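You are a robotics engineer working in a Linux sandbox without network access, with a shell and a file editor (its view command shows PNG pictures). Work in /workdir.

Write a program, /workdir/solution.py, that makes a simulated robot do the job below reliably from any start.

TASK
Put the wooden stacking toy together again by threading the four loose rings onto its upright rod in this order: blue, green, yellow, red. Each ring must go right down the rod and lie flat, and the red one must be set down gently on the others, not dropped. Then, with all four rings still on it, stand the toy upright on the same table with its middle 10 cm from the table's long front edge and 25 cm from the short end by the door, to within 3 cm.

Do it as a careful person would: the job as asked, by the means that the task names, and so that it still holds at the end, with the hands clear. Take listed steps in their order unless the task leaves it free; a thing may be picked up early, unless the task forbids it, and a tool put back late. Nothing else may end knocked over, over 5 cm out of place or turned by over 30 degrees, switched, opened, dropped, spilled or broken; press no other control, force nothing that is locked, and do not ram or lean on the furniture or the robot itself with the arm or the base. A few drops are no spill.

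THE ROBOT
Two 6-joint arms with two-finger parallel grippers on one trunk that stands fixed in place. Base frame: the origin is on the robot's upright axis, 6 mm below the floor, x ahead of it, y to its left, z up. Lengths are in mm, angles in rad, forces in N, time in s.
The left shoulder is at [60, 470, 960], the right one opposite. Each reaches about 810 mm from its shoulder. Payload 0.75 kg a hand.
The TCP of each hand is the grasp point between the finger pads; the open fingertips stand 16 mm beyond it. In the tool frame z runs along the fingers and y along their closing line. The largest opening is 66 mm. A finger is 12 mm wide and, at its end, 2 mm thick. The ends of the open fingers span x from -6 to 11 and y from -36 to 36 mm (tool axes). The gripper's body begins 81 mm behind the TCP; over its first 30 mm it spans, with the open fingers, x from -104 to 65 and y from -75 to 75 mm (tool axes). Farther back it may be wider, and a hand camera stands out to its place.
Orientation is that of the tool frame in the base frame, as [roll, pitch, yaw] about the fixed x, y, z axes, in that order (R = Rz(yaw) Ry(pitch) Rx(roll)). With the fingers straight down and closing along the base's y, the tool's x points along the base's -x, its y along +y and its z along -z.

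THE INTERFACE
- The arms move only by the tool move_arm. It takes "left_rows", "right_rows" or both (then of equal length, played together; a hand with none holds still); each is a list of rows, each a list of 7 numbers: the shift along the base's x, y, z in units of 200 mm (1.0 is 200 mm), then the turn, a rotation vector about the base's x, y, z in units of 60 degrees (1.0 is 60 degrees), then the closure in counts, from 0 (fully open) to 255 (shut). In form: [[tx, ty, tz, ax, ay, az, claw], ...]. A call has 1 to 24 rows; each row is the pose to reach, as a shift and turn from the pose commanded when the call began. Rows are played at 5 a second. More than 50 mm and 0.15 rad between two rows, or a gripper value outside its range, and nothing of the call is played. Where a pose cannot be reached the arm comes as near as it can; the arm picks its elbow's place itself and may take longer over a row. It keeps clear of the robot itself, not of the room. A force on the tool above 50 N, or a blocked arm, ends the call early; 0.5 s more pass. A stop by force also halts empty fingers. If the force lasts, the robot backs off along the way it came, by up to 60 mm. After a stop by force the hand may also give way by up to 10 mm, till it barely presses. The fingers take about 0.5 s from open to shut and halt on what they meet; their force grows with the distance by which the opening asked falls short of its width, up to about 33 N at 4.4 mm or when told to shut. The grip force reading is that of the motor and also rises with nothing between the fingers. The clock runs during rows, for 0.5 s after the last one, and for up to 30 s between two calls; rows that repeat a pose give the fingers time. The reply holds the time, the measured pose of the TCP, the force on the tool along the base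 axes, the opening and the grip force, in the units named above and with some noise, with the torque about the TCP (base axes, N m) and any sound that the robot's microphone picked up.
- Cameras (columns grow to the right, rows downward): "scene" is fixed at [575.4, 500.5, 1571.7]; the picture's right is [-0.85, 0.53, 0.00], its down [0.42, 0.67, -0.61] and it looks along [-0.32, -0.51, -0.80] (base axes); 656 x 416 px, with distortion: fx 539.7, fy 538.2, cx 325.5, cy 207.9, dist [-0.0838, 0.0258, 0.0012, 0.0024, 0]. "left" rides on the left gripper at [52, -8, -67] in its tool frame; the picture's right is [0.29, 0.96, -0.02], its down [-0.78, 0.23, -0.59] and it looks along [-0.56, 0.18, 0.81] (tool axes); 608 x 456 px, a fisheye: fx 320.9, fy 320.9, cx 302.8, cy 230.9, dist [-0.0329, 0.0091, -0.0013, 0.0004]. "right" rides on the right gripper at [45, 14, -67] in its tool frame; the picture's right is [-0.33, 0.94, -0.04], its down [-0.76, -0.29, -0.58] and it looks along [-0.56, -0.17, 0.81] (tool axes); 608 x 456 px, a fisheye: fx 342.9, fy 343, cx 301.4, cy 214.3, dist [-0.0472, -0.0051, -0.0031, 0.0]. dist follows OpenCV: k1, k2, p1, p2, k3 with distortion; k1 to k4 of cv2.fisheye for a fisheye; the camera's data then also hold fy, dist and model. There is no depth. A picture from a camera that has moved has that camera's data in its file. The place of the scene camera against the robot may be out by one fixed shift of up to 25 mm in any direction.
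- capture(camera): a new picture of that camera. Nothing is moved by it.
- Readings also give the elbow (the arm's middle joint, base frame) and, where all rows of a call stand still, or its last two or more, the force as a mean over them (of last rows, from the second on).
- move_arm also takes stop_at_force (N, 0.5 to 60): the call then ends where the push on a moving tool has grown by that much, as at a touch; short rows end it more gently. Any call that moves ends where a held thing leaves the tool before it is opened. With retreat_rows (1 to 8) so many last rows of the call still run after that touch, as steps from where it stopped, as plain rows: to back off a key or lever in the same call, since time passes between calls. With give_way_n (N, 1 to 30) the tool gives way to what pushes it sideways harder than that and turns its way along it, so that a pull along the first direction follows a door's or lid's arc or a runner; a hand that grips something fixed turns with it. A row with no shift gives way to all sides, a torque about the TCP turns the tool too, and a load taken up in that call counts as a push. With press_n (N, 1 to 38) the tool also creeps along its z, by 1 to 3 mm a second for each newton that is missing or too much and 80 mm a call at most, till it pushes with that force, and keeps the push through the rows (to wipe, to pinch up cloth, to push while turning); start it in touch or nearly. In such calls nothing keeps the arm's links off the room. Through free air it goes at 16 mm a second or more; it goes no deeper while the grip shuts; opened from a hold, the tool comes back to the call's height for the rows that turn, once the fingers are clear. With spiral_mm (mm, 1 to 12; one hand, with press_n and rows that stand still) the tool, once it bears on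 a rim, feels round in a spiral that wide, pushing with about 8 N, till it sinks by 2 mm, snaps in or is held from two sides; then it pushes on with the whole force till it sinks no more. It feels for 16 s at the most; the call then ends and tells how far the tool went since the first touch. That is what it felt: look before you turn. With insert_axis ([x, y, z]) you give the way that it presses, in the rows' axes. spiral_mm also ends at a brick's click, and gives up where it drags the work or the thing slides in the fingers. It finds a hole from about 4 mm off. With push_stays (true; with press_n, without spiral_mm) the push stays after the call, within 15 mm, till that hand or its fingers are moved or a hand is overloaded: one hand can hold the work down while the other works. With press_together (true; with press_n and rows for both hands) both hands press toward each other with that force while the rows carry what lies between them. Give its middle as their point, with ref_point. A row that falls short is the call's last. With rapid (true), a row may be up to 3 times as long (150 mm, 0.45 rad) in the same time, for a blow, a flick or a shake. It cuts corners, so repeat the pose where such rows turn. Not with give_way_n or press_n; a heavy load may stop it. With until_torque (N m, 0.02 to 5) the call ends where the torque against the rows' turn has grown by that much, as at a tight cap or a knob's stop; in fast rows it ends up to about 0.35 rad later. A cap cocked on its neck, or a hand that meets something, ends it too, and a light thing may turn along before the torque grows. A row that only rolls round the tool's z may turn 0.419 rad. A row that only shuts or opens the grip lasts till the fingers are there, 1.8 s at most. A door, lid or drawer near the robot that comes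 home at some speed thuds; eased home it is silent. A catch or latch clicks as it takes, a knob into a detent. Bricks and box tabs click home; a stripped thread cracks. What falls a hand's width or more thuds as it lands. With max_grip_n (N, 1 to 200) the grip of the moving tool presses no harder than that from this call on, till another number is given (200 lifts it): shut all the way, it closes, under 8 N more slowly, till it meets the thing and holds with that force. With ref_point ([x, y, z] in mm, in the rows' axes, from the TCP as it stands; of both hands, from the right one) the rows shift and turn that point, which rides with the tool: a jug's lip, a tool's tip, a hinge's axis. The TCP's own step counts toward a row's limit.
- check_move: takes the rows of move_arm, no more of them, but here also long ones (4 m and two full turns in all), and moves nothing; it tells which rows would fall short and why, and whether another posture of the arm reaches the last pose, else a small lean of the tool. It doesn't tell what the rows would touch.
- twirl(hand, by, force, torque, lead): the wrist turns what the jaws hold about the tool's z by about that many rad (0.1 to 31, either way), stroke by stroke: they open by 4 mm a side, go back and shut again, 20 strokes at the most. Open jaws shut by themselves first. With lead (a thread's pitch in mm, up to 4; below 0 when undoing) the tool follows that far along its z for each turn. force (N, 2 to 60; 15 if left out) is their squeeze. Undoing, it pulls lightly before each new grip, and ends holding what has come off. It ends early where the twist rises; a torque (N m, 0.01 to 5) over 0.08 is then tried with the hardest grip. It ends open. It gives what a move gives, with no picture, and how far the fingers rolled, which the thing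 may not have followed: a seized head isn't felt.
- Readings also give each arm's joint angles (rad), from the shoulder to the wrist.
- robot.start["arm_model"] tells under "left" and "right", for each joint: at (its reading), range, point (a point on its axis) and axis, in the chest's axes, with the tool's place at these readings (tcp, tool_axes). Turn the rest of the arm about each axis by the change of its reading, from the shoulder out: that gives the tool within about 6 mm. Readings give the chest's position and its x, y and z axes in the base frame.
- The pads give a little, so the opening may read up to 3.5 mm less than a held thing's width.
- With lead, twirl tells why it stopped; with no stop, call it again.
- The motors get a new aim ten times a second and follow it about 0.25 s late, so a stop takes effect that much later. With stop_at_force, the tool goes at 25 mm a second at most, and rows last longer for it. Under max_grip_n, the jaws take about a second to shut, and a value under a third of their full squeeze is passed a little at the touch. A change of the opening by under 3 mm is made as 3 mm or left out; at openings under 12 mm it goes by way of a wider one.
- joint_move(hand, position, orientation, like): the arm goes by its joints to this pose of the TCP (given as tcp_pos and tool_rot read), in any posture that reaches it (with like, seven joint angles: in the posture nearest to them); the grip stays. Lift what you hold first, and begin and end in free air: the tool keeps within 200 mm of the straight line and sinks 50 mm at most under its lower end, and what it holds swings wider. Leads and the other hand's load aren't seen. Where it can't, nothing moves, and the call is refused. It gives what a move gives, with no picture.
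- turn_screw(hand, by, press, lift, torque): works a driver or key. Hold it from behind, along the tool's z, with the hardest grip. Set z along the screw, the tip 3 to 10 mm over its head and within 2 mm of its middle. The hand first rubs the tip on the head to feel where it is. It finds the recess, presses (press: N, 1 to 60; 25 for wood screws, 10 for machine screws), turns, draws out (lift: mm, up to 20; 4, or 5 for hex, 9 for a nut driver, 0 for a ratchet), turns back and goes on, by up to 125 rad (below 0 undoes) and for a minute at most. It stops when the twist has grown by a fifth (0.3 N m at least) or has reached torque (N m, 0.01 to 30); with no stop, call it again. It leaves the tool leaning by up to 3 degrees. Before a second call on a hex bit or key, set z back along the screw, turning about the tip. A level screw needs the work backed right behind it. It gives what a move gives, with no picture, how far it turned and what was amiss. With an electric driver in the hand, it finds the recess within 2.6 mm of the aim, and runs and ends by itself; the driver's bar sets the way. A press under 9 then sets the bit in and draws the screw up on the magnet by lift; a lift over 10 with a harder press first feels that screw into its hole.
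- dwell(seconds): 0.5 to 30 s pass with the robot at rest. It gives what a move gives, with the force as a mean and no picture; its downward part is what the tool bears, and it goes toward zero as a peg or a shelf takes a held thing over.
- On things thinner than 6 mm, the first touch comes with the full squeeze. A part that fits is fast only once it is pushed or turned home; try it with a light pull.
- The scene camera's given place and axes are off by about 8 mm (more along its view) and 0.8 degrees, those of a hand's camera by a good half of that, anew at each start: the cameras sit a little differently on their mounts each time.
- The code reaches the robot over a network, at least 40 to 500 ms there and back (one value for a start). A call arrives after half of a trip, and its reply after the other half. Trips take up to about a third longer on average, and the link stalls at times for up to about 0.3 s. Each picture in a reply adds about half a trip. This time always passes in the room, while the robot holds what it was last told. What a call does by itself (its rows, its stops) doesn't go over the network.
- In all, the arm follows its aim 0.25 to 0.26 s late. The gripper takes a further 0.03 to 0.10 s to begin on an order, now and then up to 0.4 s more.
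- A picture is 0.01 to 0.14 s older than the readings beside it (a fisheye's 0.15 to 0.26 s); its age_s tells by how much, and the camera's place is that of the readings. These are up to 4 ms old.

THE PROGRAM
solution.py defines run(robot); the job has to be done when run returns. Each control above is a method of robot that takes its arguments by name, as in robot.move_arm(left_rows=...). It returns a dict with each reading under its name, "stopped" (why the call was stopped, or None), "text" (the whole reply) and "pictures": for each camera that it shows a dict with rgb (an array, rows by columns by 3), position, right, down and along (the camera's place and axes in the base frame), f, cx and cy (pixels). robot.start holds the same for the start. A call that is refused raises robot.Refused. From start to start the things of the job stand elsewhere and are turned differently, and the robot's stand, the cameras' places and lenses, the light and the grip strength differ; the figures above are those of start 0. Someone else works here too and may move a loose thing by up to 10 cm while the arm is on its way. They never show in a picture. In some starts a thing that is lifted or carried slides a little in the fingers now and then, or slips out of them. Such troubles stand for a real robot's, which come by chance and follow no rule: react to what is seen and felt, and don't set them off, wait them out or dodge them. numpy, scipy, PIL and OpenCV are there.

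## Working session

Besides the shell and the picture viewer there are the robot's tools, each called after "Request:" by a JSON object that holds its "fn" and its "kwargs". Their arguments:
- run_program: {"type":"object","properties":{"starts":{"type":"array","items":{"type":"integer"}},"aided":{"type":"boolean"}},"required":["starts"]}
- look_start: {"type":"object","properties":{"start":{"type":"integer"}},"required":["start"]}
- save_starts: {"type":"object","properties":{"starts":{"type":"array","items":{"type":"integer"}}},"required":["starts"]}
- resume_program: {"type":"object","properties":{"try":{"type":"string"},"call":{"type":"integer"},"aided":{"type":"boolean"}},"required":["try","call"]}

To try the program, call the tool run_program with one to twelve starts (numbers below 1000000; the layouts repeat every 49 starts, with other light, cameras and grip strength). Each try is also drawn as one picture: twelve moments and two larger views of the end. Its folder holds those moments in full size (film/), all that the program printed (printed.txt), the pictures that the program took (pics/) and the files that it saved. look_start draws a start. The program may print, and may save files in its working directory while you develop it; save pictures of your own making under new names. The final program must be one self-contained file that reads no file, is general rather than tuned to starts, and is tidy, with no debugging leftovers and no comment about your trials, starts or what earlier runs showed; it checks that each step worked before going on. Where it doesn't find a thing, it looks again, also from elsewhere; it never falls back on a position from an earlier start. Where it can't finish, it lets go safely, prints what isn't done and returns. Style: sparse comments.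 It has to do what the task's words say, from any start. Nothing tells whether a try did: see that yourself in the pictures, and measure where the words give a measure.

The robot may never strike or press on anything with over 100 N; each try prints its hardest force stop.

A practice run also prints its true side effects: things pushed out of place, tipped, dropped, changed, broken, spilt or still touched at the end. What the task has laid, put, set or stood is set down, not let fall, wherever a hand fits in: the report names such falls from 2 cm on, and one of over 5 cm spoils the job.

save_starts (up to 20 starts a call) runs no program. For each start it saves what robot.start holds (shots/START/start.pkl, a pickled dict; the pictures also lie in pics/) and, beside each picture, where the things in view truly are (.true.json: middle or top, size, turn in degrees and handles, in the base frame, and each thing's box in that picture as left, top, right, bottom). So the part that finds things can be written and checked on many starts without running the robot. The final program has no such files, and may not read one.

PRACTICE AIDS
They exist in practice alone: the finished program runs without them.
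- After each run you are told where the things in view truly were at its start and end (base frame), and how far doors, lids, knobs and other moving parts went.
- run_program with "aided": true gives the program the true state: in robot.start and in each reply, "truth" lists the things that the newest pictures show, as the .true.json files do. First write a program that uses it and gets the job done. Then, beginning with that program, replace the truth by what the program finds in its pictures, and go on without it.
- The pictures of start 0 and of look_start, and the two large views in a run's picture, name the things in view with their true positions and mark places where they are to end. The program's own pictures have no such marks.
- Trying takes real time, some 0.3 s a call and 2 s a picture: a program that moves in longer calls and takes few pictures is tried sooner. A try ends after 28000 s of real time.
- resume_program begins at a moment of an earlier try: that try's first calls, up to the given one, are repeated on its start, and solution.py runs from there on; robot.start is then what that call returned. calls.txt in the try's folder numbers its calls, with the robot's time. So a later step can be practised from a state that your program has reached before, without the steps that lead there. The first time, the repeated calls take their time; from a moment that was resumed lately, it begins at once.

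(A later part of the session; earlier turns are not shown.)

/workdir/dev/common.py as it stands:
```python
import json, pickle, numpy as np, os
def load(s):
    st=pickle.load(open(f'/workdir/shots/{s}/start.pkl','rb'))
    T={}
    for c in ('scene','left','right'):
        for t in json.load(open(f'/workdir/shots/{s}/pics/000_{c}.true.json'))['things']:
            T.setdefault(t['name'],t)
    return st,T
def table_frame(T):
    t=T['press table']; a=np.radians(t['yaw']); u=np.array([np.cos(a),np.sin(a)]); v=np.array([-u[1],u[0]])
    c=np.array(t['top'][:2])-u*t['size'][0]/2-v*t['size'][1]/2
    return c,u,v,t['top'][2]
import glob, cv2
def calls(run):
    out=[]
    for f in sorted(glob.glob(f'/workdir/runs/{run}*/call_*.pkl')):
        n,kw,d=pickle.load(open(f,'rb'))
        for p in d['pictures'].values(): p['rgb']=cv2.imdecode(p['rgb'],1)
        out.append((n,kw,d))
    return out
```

```bash
cd /workdir/dev && cat p4_world.py
```

```text
class Thing:
    """A ring or the toy, for as long as it rests in one place, level mm above the table."""

    def __init__(self, name, at, level=0.0):
        self.name, self.xy, self.level = name, np.array(at[:2], float), level


class World:
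    """Where everything is. All pictures of the hand cameras are fitted together with the arms' errors."""

    ARM_SPREAD = np.radians([1.0, 1.5, 1.5, 3.0, 2.0, 2.0, 0.5, 0.5, 0.3])
    USUAL_SHAPE, SHAPE_SPREAD = np.array([745.0, 1.02, 0.0]), np.array([40.0, 0.04, 0.004])
    VIEW_SPREAD = np.array([0.4, 0.4, 0.4, 0.002, 0.002, 0.002, 0.4])  # place, turn, edge bias in pixels

    def __init__(self, arms):
        self.arms = arms
        self.shape = self.USUAL_SHAPE.copy()  # the table's height, the toy's size and its stretch in height
        self.things = {}
        self.stacked = 0
        self.views = []
        self.corner = self.sides = None

    @property
    def scale(self):
        return self.shape[1] + self.shape[2] * UP

    @property
    def top_ring(self):
        return ORDER[self.stacked - 1] if self.stacked else None

    def height(self, level):
        return self.shape[0] + level * self.scale[2]

    def radius(self, name):
        return RADIUS[name] * self.scale[0]

    def foot(self, thing):
        return at_height(thing.xy, self.height(thing.level))

    def where(self, name):
        return self.foot(self.things[name])

    def level(self, name):
        return BASE_TOP + THICK * ORDER.index(name) if name in ORDER[:self.stacked] else 0.0

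    def times_seen(self, name):
        return sum(self.things.get(name) in view.marks for view in self.views)

    def on_table(self, uv):
        return at_height(self.corner, self.height(0)) + np.asarray(uv) @ self.sides

    def solids(self, but=None):
        """Everything known as upright cylinders: foot, radius, height."""
        parts = [(name, RADIUS[name], THICK) for name in ORDER[self.stacked:]]
        parts += [("toy", RADIUS["toy"], BASE_TOP), ("toy", ROD, ROD_TOP)]
        parts += [("toy", RADIUS[name], self.level(name) + THICK) for name in ORDER[:self.stacked] if name != but]
        return [(self.where(name), radius * self.scale[0], top * self.scale[2])
                for name, radius, top in parts if name != but and name in self.things]

    def adjust(self, rounds):
        """Least squares over all sightings; gives the covariance and each thing's columns in it."""
        things = list(dict.fromkeys(thing for view in self.views for thing in view.marks))
        columns = {thing: [21 + 2 * i, 22 + 2 * i] for i, thing in enumerate(things)}
        spread = np.r_[self.ARM_SPREAD, self.ARM_SPREAD, self.SHAPE_SPREAD, np.full(2 * len(things), 300.0)]
        for _ in range(rounds):
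            H = np.diag(spread ** -2.0)
            g = np.zeros(len(H))
            g[:21] = H[:21, :21] @ np.r_[self.arms[0].errors, self.arms[1].errors, self.shape - self.USUAL_SHAPE]
            for view in self.views:
                first = 9 * self.arms.index(view.arm)
                used = np.r_[first:first + 9, 18:21, np.ravel([columns[thing] for thing in view.marks])]
                block = self.equations(view)
                H[np.ix_(used, used)] += block[:-1, :-1]
                g[used] += block[:-1, -1]
            step = np.linalg.solve(H, g)
            self.arms[0].errors -= step[:9]
            self.arms[1].errors -= step[9:18]
            self.shape -= step[18:21]
            for thing in things:
                thing.xy -= step[columns[thing]]
        for view in self.views:
            view.arm.place(view)
        return np.linalg.inv(H), columns

    def equations(self, view):
        """One picture's normal equations, with its own small errors eliminated."""
        by_arm, rows = view.arm.place(view), []
        for i, (thing, mark) in enumerate(view.marks.items()):
            points = self.foot(thing) + mark.local * self.scale
            error, slope = view.misfit(points, mark.planes)
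            by_camera = -np.hstack([slope, np.cross(points - view.p, slope)])
            by_scale = slope * (mark.local + thing.level * UP)
            by_things = np.kron(np.eye(len(view.marks))[i], slope[:, :2])
            noise = 0.7 + 0.4 * np.linalg.norm(slope, axis=1, keepdims=True)
            rows.append(np.column_stack([by_camera, np.ones(len(error)), by_camera @ by_arm, slope[:, 2],
                                         by_scale.sum(1), by_scale[:, 2], by_things, error]) / noise)
        N = np.vstack(rows).T @ np.vstack(rows)
        return N[7:, 7:] - N[7:, :7] @ np.linalg.solve(N[:7, :7] + np.diag(self.VIEW_SPREAD ** -2.0), N[:7, 7:])

    def record(self, view, sightings):
        """Enter a picture's sightings. One that disagrees with the last counts, if clear, as a thing moved."""
        if view in self.views:
            self.views.remove(view)
        view.marks = {Thing(name, mark.foot, self.level(name)): mark for name, mark in sightings.items() if mark}
        if not view.marks:
            return set()
        self.views.append(view)
        covariance, columns = self.adjust(2)
        known = [new for new in view.marks if self.things.get(new.name) in columns]

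        def merit(group):
            D = np.zeros((2 * len(group), len(covariance)))
            for i, new in enumerate(group):
                D[[2 * i, 2 * i + 1], columns[new]] = 1
                D[[2 * i, 2 * i + 1], columns[self.things[new.name]]] = -1
            gap = np.ravel([new.xy - self.things[new.name].xy for new in group])
            return 14 * len(group) - gap @ np.linalg.solve(D @ covariance @ D.T + 0.1 * np.eye(len(gap)), gap)

        unmoved = max((group for n in range(len(known) + 1) for group in itertools.combinations(known, n)), key=merit)
        view.marks = {self.things[new.name] if new in unmoved else new: mark
                      for new, mark in view.marks.items() if new in unmoved or mark.clear}
        self.things.update({thing.name: thing for thing in view.marks})
        if not view.marks:
            self.views.pop()
        self.adjust(2)
        return {thing.name for thing in view.marks}

    def observe(self, view, doubt=2.0):
        """Find the known things in a hand camera's picture; gives the names of those seen."""
        view.arm.place(view)
        view.cover_fingers()
        grip, seen = view.arm.grip, set()
        if grip and grip.name != "toy" and self.sight_held(view, grip):
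            seen.add(grip.name)
        sightings = {colour: self.sight_ring(view, colour, doubt)
                     for colour in ORDER[max(self.stacked - 1, 0):] if colour in self.things}
        if "toy" in self.things:
            sightings["toy"] = self.sight_toy(view, sightings.get(self.top_ring))
        seen |= self.record(view, sightings)
        if self.top_ring in seen and apart(self.where("toy"), self.where(self.top_ring)) > 5:
            self.things["toy"] = Thing("toy", self.where(self.top_ring))
            seen.discard("toy")
        return seen

    def seek_ring(self, view, colour, grid, margin):
        """Where on the grid a ring's colour stands out best, and how well."""
        points, normals = ring_outline(colour, view.p - grid.mean(0), 24)
        points = grid[:, None] + points * self.scale
        seen = view.shows(points)
        score = (view.contrast(colour, points, normals, margin) * seen).sum(1) / (seen.sum(1) + 8)
        return grid[score.argmax()], score.max()

    def sight_ring(self, view, colour, doubt):
        """A ring at or near its last place; doubt is how far its height may be off."""
        slack = [10 + doubt, 10 + doubt, doubt, 0.001 * doubt, 0.001 * doubt, 0.001]
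        marks = []
        for reach in (6, 135):
            foot, score = self.seek_ring(view, colour, disc(self.where(colour), reach, 3.0), 4.0)
            if score > 0.15:
                marks.append(view.fit(lambda eye: ring_outline(colour, eye), foot, np.eye(3), self.scale, slack,
                                      colour, self.solids(but=colour)))
        return best_of(marks)

    def sight_held(self, view, grip):
        """Measure how a ring sits in the fingers, and mask it out."""
        p, R = view.tool
        outline = lambda eye: ring_outline(grip.name, eye)
        mark = best_of([view.fit(outline, p + R @ grip.foot, R @ grip.axes, self.scale, [5, 5, 5, 0.1, 0.1, 0.001],
                                 grip.name, first=first) for first in (4.0, 12.0)])
        grip.unseen = 0 if mark else grip.unseen + 1
        if mark:
            grip.foot, grip.axes = (mark.foot - p) @ R, R.T @ mark.axes
        foot, axes = p + R @ grip.foot, R @ grip.axes
        view.cover(foot + outline((view.p - foot) @ axes)[0] * self.scale @ axes.T)
        return mark

    def seek_toy(self, views, near, reach):
        """Where in these pictures the toy's outline fits best, and how well."""
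        for step, blur in ((4.0, 2.0), (1.0, 0.8))[reach < 8:]:
            grid = disc(at_height(near, self.height(0)), reach, step)
            total = count = 0
            for view in views:
                points, normals = toy_outline(self.stacked, view.p - grid)
                points = grid[:, None] + points * self.scale
                seen = view.shows(points)
                total += (view.alignment(points, normals, blur) * seen).sum(1)
                count += seen.sum(1) + 10
            score = total / count
            for foot, radius, _ in self.solids(but="toy"):
                score[apart(grid, foot) < radius + 30] = -1
            near, reach = grid[score.argmax()], 6
        return near, score.max()

    def sight_toy(self, view, top_ring):
        near = top_ring.foot if top_ring else self.where("toy")
        marks = []
        for reach in (4,) if self.stacked else (4, 135):
            foot, score = self.seek_toy([view], near, reach)
            if score > 0.25:
                marks.append(view.fit(lambda eye: toy_outline(self.stacked, eye), foot, np.eye(3), self.scale,
                                      [3, 3, 1, 0.003, 0.003, 0.001], None, self.solids(but="toy"), 2.0))
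        return best_of(marks)

    def toy_gone(self, view):
        """Whether what shows of the toy's rim past a held ring speaks against its known place."""
        foot = self.where("toy")
        if self.stacked:
            foot = at_height(foot, self.height(BASE_TOP))
            points, normals = drum_outline(view.p - foot, RADIUS[ORDER[0]], RIM, 0, THICK, around(120))
            points = foot + points * self.scale
            depths = [tint(sample(view.rgb, view.pixels(points - depth * normals)), ORDER[0]) for depth in (-2, 1, 4, 7)]
            score = np.max(depths, 0) > 0.08
        else:
            points, normals = drum_outline(view.p - foot, RADIUS["toy"], BASE_RIM, BASE_LOW, BASE_TOP, around(120))
            points = foot + points * self.scale
            score = view.alignment(points, normals, 1.5)
        seen = view.shows(points)
        self.dbg2 = seen.sum(), score[seen].sum() / max(seen.sum(), 1)
        return seen.sum() > 8 and score[seen].mean() < 0.3

    def find_corner(self):
        """Fit the table's front edge and the short end beside the toy to all pictures; tells whether both stand out."""
        toy = self.where("toy")
        yaws, gaps = np.radians(np.arange(-125.0, -10.0)), np.arange(10.0, 280.0, 2.5)
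        along, inward = heading(yaws)[:, None, None], heading(yaws + np.pi / 2)[:, None, None]
        views, scores = sorted(self.views, key=lambda view: apart(view.p, toy) - 2 * view.p[2])[:12], []
        for way, across, length in ((along, inward, 380), (inward, along, 200)):
            points = toy - across * gaps[:, None, None] + way * np.linspace(0, length, 20)[:, None]
            total = count = 0
            for view in views:
                seen = view.shows(points)
                inner, outer = (sample(view.rgb, view.pixels(points + 3 * s * across)) for s in (1, -1))
                total += (np.minimum(np.linalg.norm(inner - outer, axis=-1) / 40, 1) * seen).sum(-1)
                count += seen.sum(-1) + 2
            scores.append(total / count)
        best = (scores[0].max(1) + scores[1].max(1)).argmax()
        self.sides = heading(yaws[best] + np.array([0, np.pi / 2]))
        self.corner = toy - gaps[[scores[1][best].argmax(), scores[0][best].argmax()]] @ self.sides
        self.dbg = scores, best
        return min(score[best].max() for score in scores) > 0.4
```

```bash
cd /workdir/dev && cat p5_job.py
```

```text
class Grip:
    """How a thing sits in the fingers: its foot and axes in the tool frame, and the opening to come in with.

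    The rod and the red ring fit between the fingers. The wider rings are taken by their wall, one finger in the hole.
    """

    def __init__(self, world, name, tilt, side):
        self.name, self.tilt, self.side = name, tilt, side
        size, thick = world.scale[0], THICK * world.scale[2]
        if name == "toy":
            self.width, self.opening = 2 * ROD * size, 50.0
            tip = [16 * tilt - 1, 0, ROD_TOP * world.scale[2] - 28]
        elif name == "red":
            self.width, self.opening = 2 * world.radius(name), OPEN
            tip = [8 * tilt - 0.5, 0, 3.5]
        else:
            hole = HOLE * size - 1
            self.width = world.radius(name) - hole
            self.opening = self.width + 13
            tip = [13 * tilt - 1, -side * (hole + self.width / 2), thick / 3]
        R = pointing(0.0, tilt)
        self.foot, self.axes = TIP - (tip + 5 * np.sin(tilt) * UP) @ R, R.T
        self.meant = self.foot, self.axes
        self.taken_from = world.where(name)
        self.unseen = 0

    def pose(self, foot, azimuth):
        R = levelled(pointing(azimuth, 0.0), self.axes[:, 2])
        return foot - R @ self.foot, R

    @property
    def tip_height(self):
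        """Of the fingertips above the thing's foot."""
        return (TIP - self.foot) @ self.axes[:, 2] - 5 * abs(self.axes[0, 2])


class Job:
    EASY_TILT, THREADING_TILT, UTMOST_TILT = np.radians([12, 27, 45])
    HOVER = 32.0
    BACK = 270.0  # from the front edge to the things at the back of the table

    def __init__(self, robot):
        self.robot = robot
        self.arms = [Arm(robot, side) for side in ("left", "right")]
        self.world = World(self.arms)
        self.parked = set()

    # Planning

    def nearest_arm(self, place):
        return min(self.arms, key=lambda arm: apart(arm.shoulder, place))

    def clearance(self, points, but):
        gaps = [np.maximum(points[..., 0] - DECK_FRONT, points[..., 2] - DECK_TOP), points[..., 2] - self.world.height(0) + 8]
        for foot, radius, height in self.world.solids(but):
            gaps.append(np.maximum(apart(points, foot) - radius, points[..., 2] - foot[2] - height) - 8 * (height > 110))
        return np.min(gaps)

    def approach(self, arm, grip, foot):
        """The best azimuth for holding a thing at this place, as (cost, azimuth)."""
        hull, options = arm.hull(grip.opening), []
        on_rod = foot[2] > self.world.height(BASE_TOP)
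        for swing in np.radians(np.arange(-100, 101, 20)):
            azimuth = bearing(foot - arm.shoulder) + swing
            p, R = grip.pose(foot, azimuth)
            points = np.vstack([arm.within_reach(p + lift * UP, R) + hull @ R.T for lift in (0, 100)])
            gap = self.clearance(points, "toy" if on_rod else grip.name)
            depth = ((points - self.world.corner) @ self.world.sides[1]).max()
            if gap > 0:
                options.append((10 * abs(swing) + 2 * max(11 - gap, 0) + 0.5 * max(depth - self.BACK, 0), azimuth))
        for cost, azimuth in sorted(options):
            p, R = grip.pose(foot, azimuth)
            if arm.reaches(p, R) and arm.reaches(p + (self.HOVER + 12) * UP, R):
                return cost, azimuth
        return np.inf, None

    def plan(self, arm, name, target, most_tilt):
        """The best grip for taking a thing from where it is to the target, or None."""
        best, least = None, np.inf
        for tilt in np.arange(0, most_tilt + 0.01, np.radians(3)):
            for side in (0,) if name in ("red", "toy") else (1, -1):
                grip = Grip(self.world, name, tilt, side)
                cost = 60 * abs(tilt - self.EASY_TILT)
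                if cost < least:
                    cost += sum(self.approach(arm, grip, place)[0] for place in (self.world.where(name), target))
                    outward = -heading(bearing(target - arm.shoulder) + side * np.pi / 2) @ self.world.sides[1]
                    cost += 2 + 2 * outward
                if cost < least:
                    best, least = grip, cost
        return best

    def free_spots(self, colour, cost):
        """Places on the table with room for a ring and the fingers, the cheapest first."""
        world = self.world
        spots = world.on_table(list(itertools.product(range(70, 421, 15), range(70, 191, 15))))
        gap = np.min([apart(spots, foot) - radius for foot, radius, _ in world.solids(but=colour)], 0) - world.radius(colour)
        gap = np.minimum(gap, self.BACK - 25 - (spots - world.corner) @ world.sides[1] - world.radius(colour))
        costs = cost(spots) + 2 * np.maximum(45 - gap, 0)
        return [spots[i] for i in costs.argsort() if gap[i] > 12]

    # Moving

    def cruise(self, arm, p, R):
        """The pose above p in which the hand and its load pass over the rod."""
        lowest = (arm.hull(OPEN) @ R[2]).min()
        if arm.grip:
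            lowest = min(lowest, ((arm.grip.foot + self.world.radius(arm.grip.name) * around(8) @ arm.grip.axes.T) @ R[2]).min())
        return arm.within_reach(at_height(p, max(p[2], self.world.height(ROD_TOP) + 22 - lowest)), R), R

    def travel(self, arm, p, R):
        """Go to a pose by way of a safe height, with the other arm out of the way."""
        for other in self.arms:
            if other is not arm:
                self.park(other)
        self.parked.discard(arm)
        self.fly(arm, p, R)

    def fly(self, arm, p, R):
        for at, axes in (self.cruise(arm, *arm.pose), self.cruise(arm, p, R), (p, R)):
            if np.linalg.norm(at - arm.pose[0]) > 6 or np.linalg.norm(rotvec_of(axes @ arm.pose[1].T)) > 0.05:
                arm.go(at, axes, 22.0 if arm.grip else 36.0)

    def park(self, arm):
        if arm not in self.parked:
            place = arm.shoulder * [1, 0.9, 1] + [190, 0, 130]
            self.fly(arm, place, pointing(bearing(place - arm.shoulder), 0.0))
            self.parked.add(arm)

    # Looking

    def viewpoint(self, arm, target, swing, height, least_tilt=0.0):
        """A pose that shows the target clear of the fingers, with the camera that high above the table."""
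        for tilt, share in itertools.product(np.arange(least_tilt, 0.9, 0.1), (1.0, 0.6, 0.3)):
            R = pointing(bearing(target - arm.shoulder) + swing * share, tilt)
            ray = R @ arm.camera_axes @ [0, -0.3, 1]
            p = target + ray * (self.world.height(0) + height - target[2]) / ray[2] - R @ arm.camera_at
            if arm.reaches(p, R):
                return p, R
        raise Trouble("no place to look from is in reach")

    def look(self, arm):
        return self.world.observe(arm.capture())

    def glance(self, colours):
        """Rough places of loose rings from the scene camera."""
        for arm in self.arms:
            self.park(arm)
        view = View(self.robot.capture(camera="scene")["pictures"]["scene"])
        grid = disc(np.array([430.0, 0.0, self.world.height(0)]), 620, 4.0)
        grid = grid[(grid[:, 0] > 170) & (grid[:, 0] < 750)]
        for colour in colours:
            place, score = self.world.seek_ring(view, colour, grid, 5.0)
            if score > 0.25:
                self.world.things[colour] = Thing(colour, place)

    def survey(self, arm, target):
        """Look at a place from several sides, which also tells the arm's errors."""
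        views = []
        for swing, height, tilt in ((0.0, 400, 0.0), (1.2, 380, 0.0), (0.6, 330, 0.3), (-0.3, 330, 0.25), (-1.0, 350, 0.0)):
            self.travel(arm, *self.viewpoint(arm, target, swing * np.sign(arm.shoulder[1]), height, tilt))
            views.append(arm.capture())
        arm.find_fingers(views)
        for view, doubt in zip(views + views[:2], (30, 12, 8, 5, 4, 2, 2)):
            self.world.observe(view, doubt)

    def ready(self, arm, target):
        for shift in (0, 1, -1):
            if not arm.calibrated:
                self.survey(arm, target + [20 * abs(shift), 60 * shift, 0])
        if not arm.calibrated:
            raise Trouble(f"the {arm.side} camera does not show the fingers")

    def confirm(self, arm, name, looks=4):
        """Look at a thing from several sides until two pictures agree on its place."""
        for swing, height in ((0.0, 290), (0.8, 300), (-0.7, 300), (1.4, 350))[:looks]:
            target = self.world.where(name) + 50 * UP * (name == "toy")
            self.travel(arm, *self.viewpoint(arm, target, swing * np.sign(arm.shoulder[1]), height, 0.1))
            if name in self.look(arm) and self.world.times_seen(name) > 1:
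                return True
        return False

    def find_toy(self, arm, near):
        world = self.world
        views = world.views[-5:]
        for shift in (120, -120, 220, 0):
            world.things["toy"] = Thing("toy", world.seek_toy(views, near, 320)[0])
            if self.confirm(arm, "toy"):
                return
            self.survey(arm, near + [-0.5 * shift, shift, 0])
            views = world.views[-5:]
        raise Trouble("the toy was not found")

    def find_ring(self, colour):
        """Look for a loose ring where it was, then over the whole table."""
        for attempt in range(3):
            if attempt or colour not in self.world.things:
                self.glance([colour])
            if colour in self.world.things:
                place = self.world.where(colour)
                arm = self.nearest_arm(place)
                self.ready(arm, place)
                if self.confirm(arm, colour, 2 + attempt):
                    return
        raise Lost(f"the {colour} ring was not found")

    def explore(self):
        world = self.world
        for _ in range(3):
            if len(world.things) < len(ORDER):
                self.glance(ORDER)
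        places = [world.where(colour) for colour in ORDER if colour in world.things]
        near = places[0] if places else np.array([400.0, 50.0, world.height(0)])
        for colour in ORDER:
            world.things.setdefault(colour, Thing(colour, near))
        arm = self.nearest_arm(near + [0, 80, 0])
        self.ready(arm, near)
        self.find_toy(arm, near)
        if not world.find_corner():
            self.survey(arm, world.where("toy"))
            world.find_corner()

    # Handling

    def take(self, arm, grip):
        """Pick a thing up, after a last look from just above it."""
        world, name = self.world, grip.name
        sign = world.top_ring if name == "toy" else name
        planned = world.where(name)
        azimuth = self.approach(arm, grip, planned)[1]
        hover = (self.HOVER + 10 * (name == "toy")) * UP
        p, R = grip.pose(planned, azimuth)
        self.travel(arm, p + hover + 10 * UP, R)
        arm.open_to(grip.opening)
        for shift in (0, 0, 10, -10):
            arm.settle(p + hover + shift * R[:, 1], R)
            seen = sign in self.look(arm)
            if apart(world.where(name), planned) > 12:
                raise Trouble(f"the {title(name)} has moved")
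            aimed, p = p, grip.pose(world.where(name), azimuth)[0]
            if seen and np.linalg.norm(p - aimed) < 2.5:
                break
        else:
            raise Unseen(f"the {title(name)} is not under the hand")
        if shift:
            arm.settle(p + hover, R)
        arm.go(p + hover - 12 * UP, R, 4.0)
        arm.go(p, R, 4.0, free=False)
        if arm.pose[0][2] - p[2] > 3.5:
            raise Trouble(f"the fingers did not get down around the {title(name)}")
        if abs(arm.pose[0][2] - p[2]) > 0.8:
            arm.go(p, R, 4.0)
        arm.open_to(0)
        if not -6 < arm.width - grip.width < 8:
            raise Trouble(f"the fingers missed the {title(name)}")
        arm.grip, grip.width = grip, arm.width
        if name != "toy":
            del world.things[name]
            arm.go(p + (self.HOVER + 10) * UP, R, 8.0)

    def check_hold(self, arm):
        if arm.width < arm.grip.width / 2:
            raise Trouble(f"the {title(arm.grip.name)} slipped out")

    def release(self, arm, opening):
        arm.grip = None
        arm.open_to(opening)
        p, R = arm.pose
        arm.go(arm.within_reach(p + 45 * UP, R), R, 8.0, free=False)
        arm.claw = 0.0

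    def set_down(self, arm, spot):
        """Lay the held ring on the table."""
        grip = arm.grip
        azimuth = self.approach(arm, grip, spot)[1]
        if azimuth is None:
            return False
        self.travel(arm, *grip.pose(spot + 35 * UP, azimuth))
        self.look(arm)
        self.check_hold(arm)
        arm.go(*grip.pose(spot + 10 * UP, azimuth), 6.0)
        arm.go(*grip.pose(spot - UP, azimuth), 3.0, free=False)
        self.world.things[grip.name] = Thing(grip.name, spot)
        self.release(arm, min(arm.width + 12, OPEN))
        return True

    def bring_nearer(self, colour, threader):
        """Move a ring to where the threading arm gets at it."""
        world = self.world
        place = world.where(colour)
        for arm in sorted(self.arms, key=lambda arm: apart(arm.shoulder, place)):
            def cost(spots):
                stretch = [np.maximum(apart(spots, a.shoulder) - easy, 0) for a, easy in ((threader, 580), (arm, 620))]
                return (stretch[0] ** 2 + stretch[1] ** 2) / 50 + 0.1 * apart(spots, place) + 99 * (apart(spots, place) < 30)

            for spot in self.free_spots(colour, cost)[:12:3]:
                if self.plan(arm, colour, spot, self.UTMOST_TILT):
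                    self.ready(arm, (place + spot) / 2)
                    self.take(arm, self.plan(arm, colour, spot, self.UTMOST_TILT) or self.out_of_reach(colour))
                    if not self.set_down(arm, spot):
                        raise Trouble(f"there is no room for the {colour} ring")
                    return
        self.out_of_reach(colour)

    def out_of_reach(self, name):
        raise Unseen(f"no hand gets at the {title(name)}")

    def over_rod(self, lift):
        return at_height(self.world.where("toy"), self.world.height(ROD_TOP) + lift)

    def aim_at_rod(self, arm):
        """Bring the held ring just above the rod, seeing the rod from beside it and the toy from above."""
        world, grip = self.world, arm.grip
        sign = world.top_ring or "toy"
        for back, aside, lift in ((0, 75, 25), (-25, 95, 35), (40, 60, 25), (0, 120, 60), (-60, 110, 70), (20, 80, 100)) * 2:
            azimuth = self.approach(arm, grip, self.over_rod(-10))[1]
            if azimuth is None:
                raise Trouble("the rod is out of reach")
            offset = back * heading(azimuth) + aside * (grip.side or np.sign(arm.shoulder[1])) * heading(azimuth + np.pi / 2)
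            p, R = grip.pose(self.over_rod(lift) + offset, azimuth)
            self.travel(arm, arm.within_reach(p, R), R)
            seen = self.look(arm)
            self.check_ring(arm)
            if sign in seen and world.times_seen(sign) > 1:
                arm.go(*grip.pose(self.over_rod(22), azimuth), 18.0)
                arm.go(*grip.pose(self.over_rod(9), azimuth), 5.0)
                view = arm.capture()
                seen = world.observe(view)
                self.check_ring(arm)
                p, R = grip.pose(self.over_rod(3), azimuth)
                if grip.name in seen and not world.toy_gone(view) and apart(p, arm.pose[0]) < 8:
                    arm.settle(p, R)
                    return azimuth
        raise Trouble("the rod was not seen")

    def check_ring(self, arm):
        self.check_hold(arm)
        grip = arm.grip
        if grip.unseen > 2 or angle_between(grip.axes[:, 2], grip.meant[1][:, 2]) > 0.35:
            raise Trouble(f"the {grip.name} ring hangs askew")

    def thread(self, arm):
        world, grip = self.world, arm.grip
        azimuth = self.aim_at_rod(arm)
        seat = at_height(world.where("toy"), world.height(BASE_TOP + THICK * world.stacked))
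        p, R = grip.pose(self.over_rod(-min(grip.tip_height + 1, 10) if grip.side else -12), azimuth)
        arm.go(p, R, 3.0, free=False)
        if arm.pose[0][2] - p[2] > 4:
            raise Trouble(f"the {grip.name} ring did not go onto the rod")
        if not grip.side:
            arm.go(*grip.pose(seat + 6 * UP, azimuth), 4.0, free=False)
            self.look(arm)
            p = at_height(p, seat[2] - (R @ grip.foot)[2])
            arm.go(p - 2.5 * UP, R, 1.2, free=False)
            if arm.pose[0][2] - p[2] > 3:
                raise Trouble(f"the {grip.name} ring sticks on the rod")
        world.stacked += 1
        world.things[grip.name] = Thing(grip.name, seat, world.level(grip.name))
        world.things["toy"] = Thing("toy", seat)
        self.release(arm, arm.width + 7 if grip.side else OPEN)
        if not self.confirm(arm, grip.name):
            world.stacked -= 1
            world.things[grip.name] = Thing(grip.name, seat)
            raise Unseen(f"the {grip.name} ring does not lie on the toy")

    def stack(self, colour):
        world = self.world
        if not world.times_seen(colour):
            self.find_ring(colour)
        arm = self.nearest_arm(world.where("toy"))
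        self.ready(arm, world.where("toy"))
        grip = self.plan(arm, colour, self.over_rod(-10), self.THREADING_TILT)
        if not grip:
            self.bring_nearer(colour, arm)
            return False
        self.take(arm, grip)
        self.thread(arm)
        return True

    def move_toy(self):
        world = self.world
        goal, place = world.on_table(GOAL), world.where("toy")
        if apart(goal, place) < 8:
            return True
        arms = sorted(self.arms, key=lambda arm: apart(arm.shoulder, (place + goal) / 2) + 60 * (not arm.calibrated))
        for share, arm in itertools.product((1.0, 0.75, 0.5), arms):
            target = at_height(place + (goal - place) * share, world.height(0))
            grip = self.plan(arm, "toy", target, self.UTMOST_TILT)
            if grip:
                break
        else:
            self.out_of_reach("toy")
        self.ready(arm, place)
        self.take(arm, grip)
        p, R = arm.pose
        arm.settle(p + 14 * UP, R, 3.0)
        p, R = grip.pose(target, self.approach(arm, grip, target)[1])
        arm.go(p + 14 * UP, R, 10.0)
        self.check_hold(arm)
        arm.go(p + 5 * UP, R, 3.0, free=False)
        arm.go(p - 4 * UP, R, 1.5, free=False)
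        self.expect_toy(target)
        self.release(arm, grip.opening)
        if not self.confirm(arm, world.top_ring):
            raise Unseen("the toy does not stand where it was set down")
        return False

    def expect_toy(self, place):
        for name in {"toy", self.world.top_ring} - {None}:
            self.world.things[name] = Thing(name, place, self.world.level(name))

    def let_go(self):
        """Set down whatever is held and lift the hands."""
        for arm in set(self.arms) - self.parked:
            grip, (p, R) = arm.grip, arm.pose
            if grip and grip.name == "toy":
                arm.go(at_height(p, self.world.height(0) - (R @ grip.foot)[2] - 3), R, 2.0, free=False)
                self.expect_toy(p + R @ grip.foot)
            elif grip and arm.width > grip.width / 2:
                arm.go(*self.cruise(arm, p, R), 8.0, free=False)
                spots = [at_height(grip.taken_from, self.world.height(0))]
                spots += self.free_spots(grip.name, lambda spots: np.abs(apart(spots, arm.shoulder) - 480))
                if not any(self.set_down(arm, spot) for spot in spots):
                    grip.foot, grip.axes = grip.meant
                    self.set_down(arm, spots[0])
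                continue
            self.release(arm, max(arm.width + 12, 30))

    def persist(self, step, name):
        """Repeat a step until it is done, clearing up and looking afresh after each trouble."""
        lost = False
        for _ in range(5):
            try:
                if lost:
                    self.find_again(name)
                lost = False
                if step():
                    return
            except Trouble as trouble:
                print(f"Trying again: {trouble}.")
                lost = isinstance(trouble, Unseen) or any(arm.grip for arm in self.arms)
                self.let_go()
        raise Lost(f"too many tries with the {title(name)}")

    def find_again(self, name):
        if name != "toy":
            return self.find_ring(name)
        if not self.confirm(self.nearest_arm(self.world.where("toy")), self.world.top_ring):
            raise Unseen("the toy was not seen")

    def work(self):
        self.explore()
        for colour in ORDER:
            self.persist(lambda: self.stack(colour), colour)
        self.persist(self.move_toy, "toy")


def run(robot):
    job = Job(robot)
    try:
        job.work()
        print("Done: all four rings are on the toy, and it stands at its place.")
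    except (Trouble, Lost) as trouble:
        left = [f"thread the {colour} ring" for colour in ORDER[job.world.stacked:]] + ["stand the toy at its place"]
        print(f"Stopped: {trouble}. Not done: {', '.join(left)}.")
    for arm in job.arms:
        job.park(arm)
```

```bash
cd /workdir/dev && cat trace.py lib.py show.py ed.py build.sh; ls /workdir /workdir/runs
```

```text
import pickle as _pk, traceback as _tb
np.set_printoptions(precision=1, suppress=True, linewidth=220)
_LOG = open('log.txt', 'w')
class _S: rec = None; job = None; truth = {}; t = 0; depth = 0
def _log(*a): print(f'[{_S.rec.n - 1:3d} {_S.t:5.0f}]' + ' ' * _S.depth, *a, file=_LOG, flush=True)
class _Rec:
    def __init__(s, robot):
        s._r = robot; s.start = robot.start; s.Refused = robot.Refused; s.n = 0
        s._save('start', {}, robot.start)
    def _save(s, name, kw, r):
        d = {k: v for k, v in r.items() if k != 'pictures'}
        d['pictures'] = {}
        for c, p in (r.get('pictures') or {}).items():
            q = dict(p); q['rgb'] = cv2.imencode('.png', np.asarray(p['rgb']))[1]; d['pictures'][c] = q
        if d['pictures']: _S.truth = {t['name'].replace('stacking rings', 'toy').replace(' ring', ''): t for t in r.get('truth') or []}
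        _S.t = r.get('time', _S.t)
        _pk.dump((name, kw, d), open(f'call_{s.n:03d}.pkl', 'wb')); s.n += 1
    def __getattr__(s, name):
        f = getattr(s._r, name)
        def g(**kw):
            r = f(**kw); s._save(name, kw, r)
            x = [l for l in r['text'].split('\n') if not l.startswith(('left_', 'right_', 'chest', 'time', 'left joints', 'right joints', 'taken', 'truth'))]
            if x or r.get('stopped'): _log('!!', name, r.get('stopped'), x)
            return r
        return g
def _fmt(a):
    if isinstance(a, Arm): return a.side
    if isinstance(a, Grip): return f'Grip({a.name} tilt {np.degrees(a.tilt):.0f} side {a.side} w {a.width:.1f})'
    return '' if callable(a) else str(a)
def _wrap(cls, name, after=None):
    f = getattr(cls, name)
    def g(self, *a, **k):
        if not after: _log(name, *map(_fmt, a))
        _S.depth += 1
        try: r = f(self, *a, **k)
        except Exception as e:
            if not getattr(e, 'logged', 0): _log('EXC', repr(e)); e.logged = 1
            raise
        finally: _S.depth -= 1
        if after: after(self, r, *a, **k)
        return r
    setattr(cls, name, g)
for _n in 'glance survey confirm find_toy find_ring take set_down bring_nearer aim_at_rod thread stack move_toy let_go release'.split():
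    if hasattr(Job, _n): _wrap(Job, _n)
def _go(a, r, p, R, step=35, free=True):
    if step < 10 or r > 5: _log('go', a.side[0], p, 'err', a.pose[0] - p, np.degrees(rotvec_of(a.pose[1] @ R.T)), 'w', a.width)
_wrap(Arm, 'go', _go)
_wrap(Arm, 'open_to', lambda a, r, w: _log('open_to', round(w, 1), '->', a.width))
_wrap(Arm, 'find_fingers', lambda a, r, v: _log('fingers', a.calibrated, a.camera_at, a.camera_at - a.told_mount[0]))
def _record(W, r, view, S):
    o = []
    for n, m in S.items():
        if m:
            e = W.where(n)[:2] - _S.truth[n]['centre'][:2] if n in _S.truth and n in r else ''
            o.append(f"{n[0]}{'!' if n not in r else '*' if W.times_seen(n) == 1 else ''}{m.seen:.2f}/{m.matched:.2f}{e}")
    _log('see', view.arm.side[0], ' '.join(o), W.shape * [1, 100, 100])
_wrap(World, 'record', _record)
def _held(W, m, view, g):
    t = _S.truth.get(g.name); p, R = view.tool; c = p + R @ (g.foot + g.axes[:, 2] * THICK / 2 * W.scale[2])
    _log('held', g.name, m and f'{m.seen:.2f}/{m.matched:.2f}', 'shift', g.foot - g.meant[0], 'turn', np.degrees(np.cross(g.meant[1][:, 2], g.axes[:, 2])), f'tip {g.tip_height:.1f} w {view.width}',
         *(('err', c - t['centre'], 'tilt', t['tilt'], round(np.degrees(angle_between(R @ g.axes[:, 2], UP)), 1)) if t else ()),
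         *(('to rod', np.array(t['centre']) - [*_S.truth['toy']['centre'][:2], _S.truth['toy']['foot_top_z'][1] + 10.5]) if t and 'toy' in _S.truth and 'foot_top_z' in _S.truth['toy'] else ()))
_wrap(World, 'sight_held', _held)
def _corner(W, r):
    sc, b = W.dbg if hasattr(W, 'dbg') else ((), 0)
    _log('corner', r, W.corner, round(np.degrees(bearing(W.sides[0]))), 'goal', W.on_table(GOAL), [f'{s[b].max():.2f}/{np.delete(s, np.s_[max(s[b].argmax() - 5, 0):s[b].argmax() + 6], 1).max():.2f}' for s in sc])
_wrap(World, 'find_corner', _corner)
_wrap(World, 'toy_gone', lambda W, r, v: _log('toy_gone', r, getattr(W, 'dbg2', '')))
_observe = World.observe
def _obs(W, view, *a, **k):
    A = view.arm
    _pk.dump(dict(shape=W.shape, stacked=W.stacked, things={n: (t.xy, t.level) for n, t in W.things.items()}, side=A.side, errors=A.errors, at=A.camera_at,
                  grip=A.grip and vars(A.grip), q=view.q, width=view.width), open(f'snap_{view.n:03d}.pkl', 'wb'))
    _S.truth = view.truth
    return _observe(W, view, *a, **k)
World.observe = _obs
_wrap(Arm, 'capture', lambda a, v: (setattr(v, 'n', _S.rec.n - 1), setattr(v, 'truth', _S.truth)))
_wrap(Job, '__init__', lambda j, r, robot: setattr(_S, 'job', j))
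_run = run
def run(robot):
    _S.rec = _Rec(robot)
    try: _run(_S.rec)
    except Exception: _log(_tb.format_exc()); print(_tb.format_exc()[-400:])
    W = _S.job.world
    _log('END', {n: W.where(n) for n in W.things}, [np.degrees(a.errors) for a in W.arms], 'cpu', round(time.process_time()))
from common import *
from mont import mont
import sys
exec(''.join(open('/workdir/dev/'+f).read() for f in ('p1_base.py','p3_view.py','p2_arm.py','p4_world.py')))
np.set_printoptions(precision=2,suppress=True,linewidth=220)
class Replay:
    def __init__(s,C): s.C=C; s.start=C[0][2]; s.i=0
    def capture(s,camera): return s.C[s.i][2]
def views_of(run):
    C=calls(run); rb=Replay(C); arms=[Arm(rb,'left'),Arm(rb,'right')]; V=[]
    for i,(n,kw,d) in enumerate(C):
        if 'left_tcp_pos' in d:
            for a in arms: a.read(d)
        elif n=='capture' and kw['camera']!='scene':
            rb.i=i; v=arms[kw['camera']=='right'].capture(); v.i=i; v.truth={t['name']:t for t in d.get('truth',[])}; V.append(v)
    return C,arms,V
def draw(W,v,extra=()):
    im=cv2.resize(v.rgb[...,::-1].astype(np.uint8),None,fx=2,fy=2,interpolation=cv2.INTER_CUBIC).copy()
    cs,_=cv2.findContours(v.clear.copy(),cv2.RETR_LIST,cv2.CHAIN_APPROX_SIMPLE); cv2.drawContours(im,[c*2 for c in cs],-1,(255,0,255),1)
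    for t,m in v.marks.items():
        for u in v.pixels(W.foot(t)+m.local*W.scale): cv2.circle(im,tuple(np.round(u*2+.5).astype(int).tolist()),2,(0,0,0) if t.name!='toy' else (255,0,0),-1)
    for P in extra:
        for u in v.pixels(P): cv2.circle(im,tuple(np.round(u*2+.5).astype(int).tolist()),2,(0,0,255),-1)
    cv2.putText(im,str(getattr(v,'i','')),(8,40),0,1.3,(0,255,0),3)
    return im
exec(open('/workdir/dev/p5_job.py').read())
def getcall(run,i):
    n,kw,d=pickle.load(open(f'/workdir/runs/{run}/call_{i:03d}.pkl','rb'))
    for p in d['pictures'].values(): p['rgb']=cv2.imdecode(p['rgb'],1)
    return d
def snaps(run): return sorted(int(f[-7:-4]) for f in glob.glob(f'/workdir/runs/{run}/snap_*.pkl'))
_st={}
def snap(run,i):
    if run not in _st:
        class Rb: start=getcall(run,0)
        _st.clear(); _st[run]=[Arm(Rb,'left'),Arm(Rb,'right')]
    arms=_st[run]; s=pickle.load(open(f'/workdir/runs/{run}/snap_{i:03d}.pkl','rb')); d=getcall(run,i)
    W=World(arms); W.shape=s['shape']; W.stacked=s['stacked']; W.things={n:Thing(n,*t) for n,t in s['things'].items()}
    A=arms[s['side']=='right']; A.errors[:]=s['errors']; A.camera_at=s['at']; A.grip=None
    if s['grip']: A.grip=Grip.__new__(Grip); A.grip.__dict__.update({'unseen':0,**s['grip']})
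    v=View(d['pictures'][A.side]); v.arm,v.q,v.width,v.i=A,s['q'],s['width'],f'{run[9:]}:{i}'; A.place(v)
    v.truth={t['name'].replace('stacking rings','toy').replace(' ring',''):t for t in d.get('truth') or []}
    return W,v
# show.py run:i,i run:i ... draws every fit tried in these snapshots
from lib import *
ims=[]; fits=[]
_fit=View.fit
def fit(v,outline,foot,axes,scale,*a,**k):
    m=_fit(v,outline,foot,axes,scale,*a,**k); P=m.foot+outline((v.p-m.foot)@m.axes/scale)[0]*scale@m.axes.T
    fits.append((m,v.pixels(P[v.shows(P)]),v.pixels(m.foot+m.local*scale@m.axes.T),a[1] or 'toy')); return m
View.fit=fit
for a in sys.argv[1:]:
    run,I=a.split(':')
    for i in I.split(','):
        W,v=snap(run,int(i)); fits.clear(); seen=W.observe(v); v.marks={}; im=draw(W,v)
        for m,P,G,n in fits:
            for Q,c in ((P,(0,0,255)),(G,(0,170,0) if m.usable else (0,200,255))):
                for u in Q: cv2.circle(im,tuple(np.round(u*2+.5).astype(int).tolist()),3,c,-1)
        print(v.i,seen,[f'{n[0]}{m.seen:.2f}/{m.matched:.2f}' for m,_,_,n in fits]); ims.append(im)
mont(ims,'z.png',*((2,900) if len(ims)<=4 else (3,640) if len(ims)<=9 else (4,490)))
def sub(f,*pairs):
    s=open('/workdir/dev/'+f).read()
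    for a,b in zip(pairs[::2],pairs[1::2]):
        assert s.count(a)==1,(s.count(a),a)
        s=s.replace(a,b)
    open('/workdir/dev/'+f,'w').write(s)
def method(f,name,new,indent='    '):
    import re
    s=open('/workdir/dev/'+f).read()
    m=re.search(r'^'+indent+'def '+name+r'\(.*?(?=^'+indent+r'def |^'+indent+r'@|^'+indent+r'# |^\S|\Z)',s,re.S|re.M); assert m,name
    tail=m.group(0)[len(m.group(0).rstrip('\n')):]
    s=s[:m.start()]+(new.strip('\n')+tail if new else '')+s[m.end():]
    open('/workdir/dev/'+f,'w').write(s)
#!/bin/sh
cd /workdir/dev; cat p1_base.py p3_view.py p2_arm.py p4_world.py p5_job.py > prog.py
if [ "$1" = final ]; then cp prog.py ../solution.py; else cat prog.py trace.py > ../solution.py; fi
python3 -m py_compile ../solution.py && wc -l prog.py
/workdir:
__pycache__
dev
pics
runs
shots
solution.py
start0

/workdir/runs:
002_start1
005_start0
006_start0
007_start0
007_start8
007_start9
008_start0
009_start0
009_start8
009_start9
```

Request:
{"fn": "run_program", "kwargs": {"starts": [0,8,9,3], "aided": true}}

```text
start 0: the program ran to its end; ended at 408 s after 196 calls; force stops 0; side effects: none; picture: runs/010_start0/film.png
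truly, at the start (base frame, mm): blue ring middle [384.0, 110.0, 747.0], turned 131.0 degrees; stacking rings middle [311.0, 217.0, 802.0], turned 127.0 degrees; green ring middle [448.0, 28.0, 747.0], turned 131.0 degrees; yellow ring middle [536.0, -61.0, 747.0], turned 153.0 degrees; red ring middle [491.0, 146.0, 747.0], turned -38.0 degrees; press table top [1004.0, -162.0, 737.0], turned -49.0 degrees; heat press platen middle [715.0, 306.0, 1002.0], turned to 49.9 degrees (shut 0.0, open 50.0)
truly, at the end (base frame, mm): blue ring middle [465.0, 89.0, 760.0], turned 136.0 degrees; stacking rings middle [464.0, 89.0, 802.0], turned 129.0 degrees; green ring middle [463.0, 91.0, 781.0], turned 128.0 degrees; yellow ring middle [466.0, 88.0, 802.0], turned 163.0 degrees; red ring middle [465.0, 88.0, 822.0], turned -80.0 degrees; press table top [1004.0, -162.0, 737.0], turned -49.0 degrees
truly, parts that move: heat press platen turns from 0 (shut) to 50 (open) degrees: 49.9 at the start, 49.9 to 49.9 on the way, 49.9 at the end; heat press power switch turns from 0 (shut) to 48 (open) degrees: -0 at the start, -0 to -0 on the way, -0 at the end
Trying again: the red ring is not under the hand.
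Done: all four rings are on the toy, and it stands at its place.

start 8: the program ran to its end; ended at 247 s after 149 calls; force stops 0; side effects: none; picture: runs/010_start8/film.png
truly, at the start (base frame, mm): blue ring middle [345.0, 118.0, 725.0], turned 133.0 degrees; stacking rings middle [287.0, 220.0, 780.0], turned 125.0 degrees; green ring middle [412.0, 39.0, 725.0], turned 133.0 degrees; yellow ring middle [498.0, -27.0, 725.0], turned 43.0 degrees; red ring middle [446.0, 160.0, 725.0], turned -7.0 degrees; press table top [973.0, -119.0, 714.0], turned -47.0 degrees; heat press platen middle [667.0, 331.0, 980.0], turned to 49.9 degrees (shut 0.0, open 50.0)
truly, at the end (base frame, mm): blue ring middle [293.0, 223.0, 737.0], turned 137.0 degrees; stacking rings middle [294.0, 224.0, 780.0], turned 125.0 degrees; green ring middle [295.0, 222.0, 758.0], turned 131.0 degrees; yellow ring middle [433.0, 25.0, 725.0], turned 51.0 degrees; red ring middle [446.0, 160.0, 725.0], turned -7.0 degrees; press table top [973.0, -119.0, 714.0], turned -47.0 degrees; heat press platen middle [667.0, 331.0, 980.0], turned to 49.9 degrees (shut 0.0, open 50.0)
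truly, parts that move: heat press platen turns from 0 (shut) to 50 (open) degrees: 49.9 at the start, 49.9 to 49.9 on the way, 49.9 at the end; heat press power switch turns from 0 (shut) to 48 (open) degrees: -0 at the start, -0 to -0 on the way, -0 at the end; dial turns from 0 (shut) to 355 (open) degrees: 0 at the start, 0 to 0 on the way, 0 at the end
Trying again: the green ring is not under the hand.
Stopped: the yellow ring was not found. Not done: thread the yellow ring, thread the red ring, stand the toy at its place.

start 9: the program ran to its end; ended at 876 s after 502 calls; force stops 0; side effects: none; picture: runs/010_start9/film.png
truly, at the start (base frame, mm): blue ring middle [363.0, -196.0, 776.0], turned 95.0 degrees; stacking rings middle [372.0, -45.0, 835.0], turned -97.0 degrees; green ring middle [367.0, -307.0, 776.0], turned 95.0 degrees; yellow ring middle [428.0, -427.0, 776.0], turned 135.0 degrees; red ring middle [479.0, -258.0, 776.0], turned 110.0 degrees; press table top [736.0, -818.0, 765.0], turned -85.0 degrees; heat press power switch middle [591.0, -418.0, 848.0], turned to -0.0 degrees (shut 0.0, open 48.0); taped coaster middle [428.0, -598.0, 767.0], turned 96.0 degrees
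truly, at the end (base frame, mm): blue ring middle [385.0, -53.0, 790.0], turned 127.0 degrees; stacking rings middle [384.0, -53.0, 835.0], turned -98.0 degrees; green ring middle [384.0, -50.0, 812.0], turned 120.0 degrees; yellow ring middle [386.0, -51.0, 834.0], turned 180.0 degrees; red ring middle [480.0, -264.0, 776.0], turned 114.0 degrees; taped coaster middle [428.0, -598.0, 767.0], turned 96.0 degrees; heat press power switch middle [591.0, -418.0, 848.0], turned to -0.0 degrees (shut 0.0, open 48.0)
truly, parts that move: heat press power switch turns from 0 (shut) to 48 (open) degrees: -0 at the start, -0 to -0 on the way, -0 at the end; heat press platen turns from 0 (shut) to 50 (open) degrees: 49.9 at the start, 49.9 to 49.9 on the way, 49.9 at the end
Trying again: the blue ring has moved.
Trying again: the rod was not seen.
Trying again: the rod was not seen.
Trying again: the rod was not seen.
Trying again: the rod was not seen.
Trying again: the rod was not seen.
Stopped: too many tries with the red ring. Not done: thread the red ring, stand the toy at its place.

start 3: the program ran to its end; ended at 505 s after 297 calls; force stops 0; side effects: none; picture: runs/010_start3/film.png
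truly, at the start (base frame, mm): blue ring middle [391.0, 129.0, 760.0], turned 134.0 degrees; stacking rings middle [309.0, 227.0, 817.0], turned 43.0 degrees; green ring middle [463.0, 48.0, 760.0], turned 134.0 degrees; yellow ring middle [531.0, -24.0, 760.0], turned 148.0 degrees; red ring middle [522.0, 149.0, 760.0], turned 156.0 degrees; press table top [1049.0, -111.0, 749.0], turned -46.0 degrees; heat press platen middle [717.0, 352.0, 1022.0], turned to 49.9 degrees (shut 0.0, open 50.0)
truly, at the end (base frame, mm): blue ring middle [466.0, 116.0, 773.0], turned 139.0 degrees; stacking rings middle [466.0, 116.0, 817.0], turned 47.0 degrees; green ring middle [466.0, 115.0, 794.0], turned 142.0 degrees; yellow ring middle [468.0, 116.0, 816.0], turned 164.0 degrees; red ring middle [466.0, 114.0, 837.0], turned 148.0 degrees; press table top [1049.0, -111.0, 749.0], turned -46.0 degrees
truly, parts that move: heat press platen turns from 0 (shut) to 50 (open) degrees: 49.9 at the start, 49.9 to 49.9 on the way, 49.9 at the end; heat press power switch turns from 0 (shut) to 48 (open) degrees: -0 at the start, -0 to -0 on the way, -0 at the end
Trying again: the rod was not seen.
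Done: all four rings are on the toy, and it stands at its place.
```

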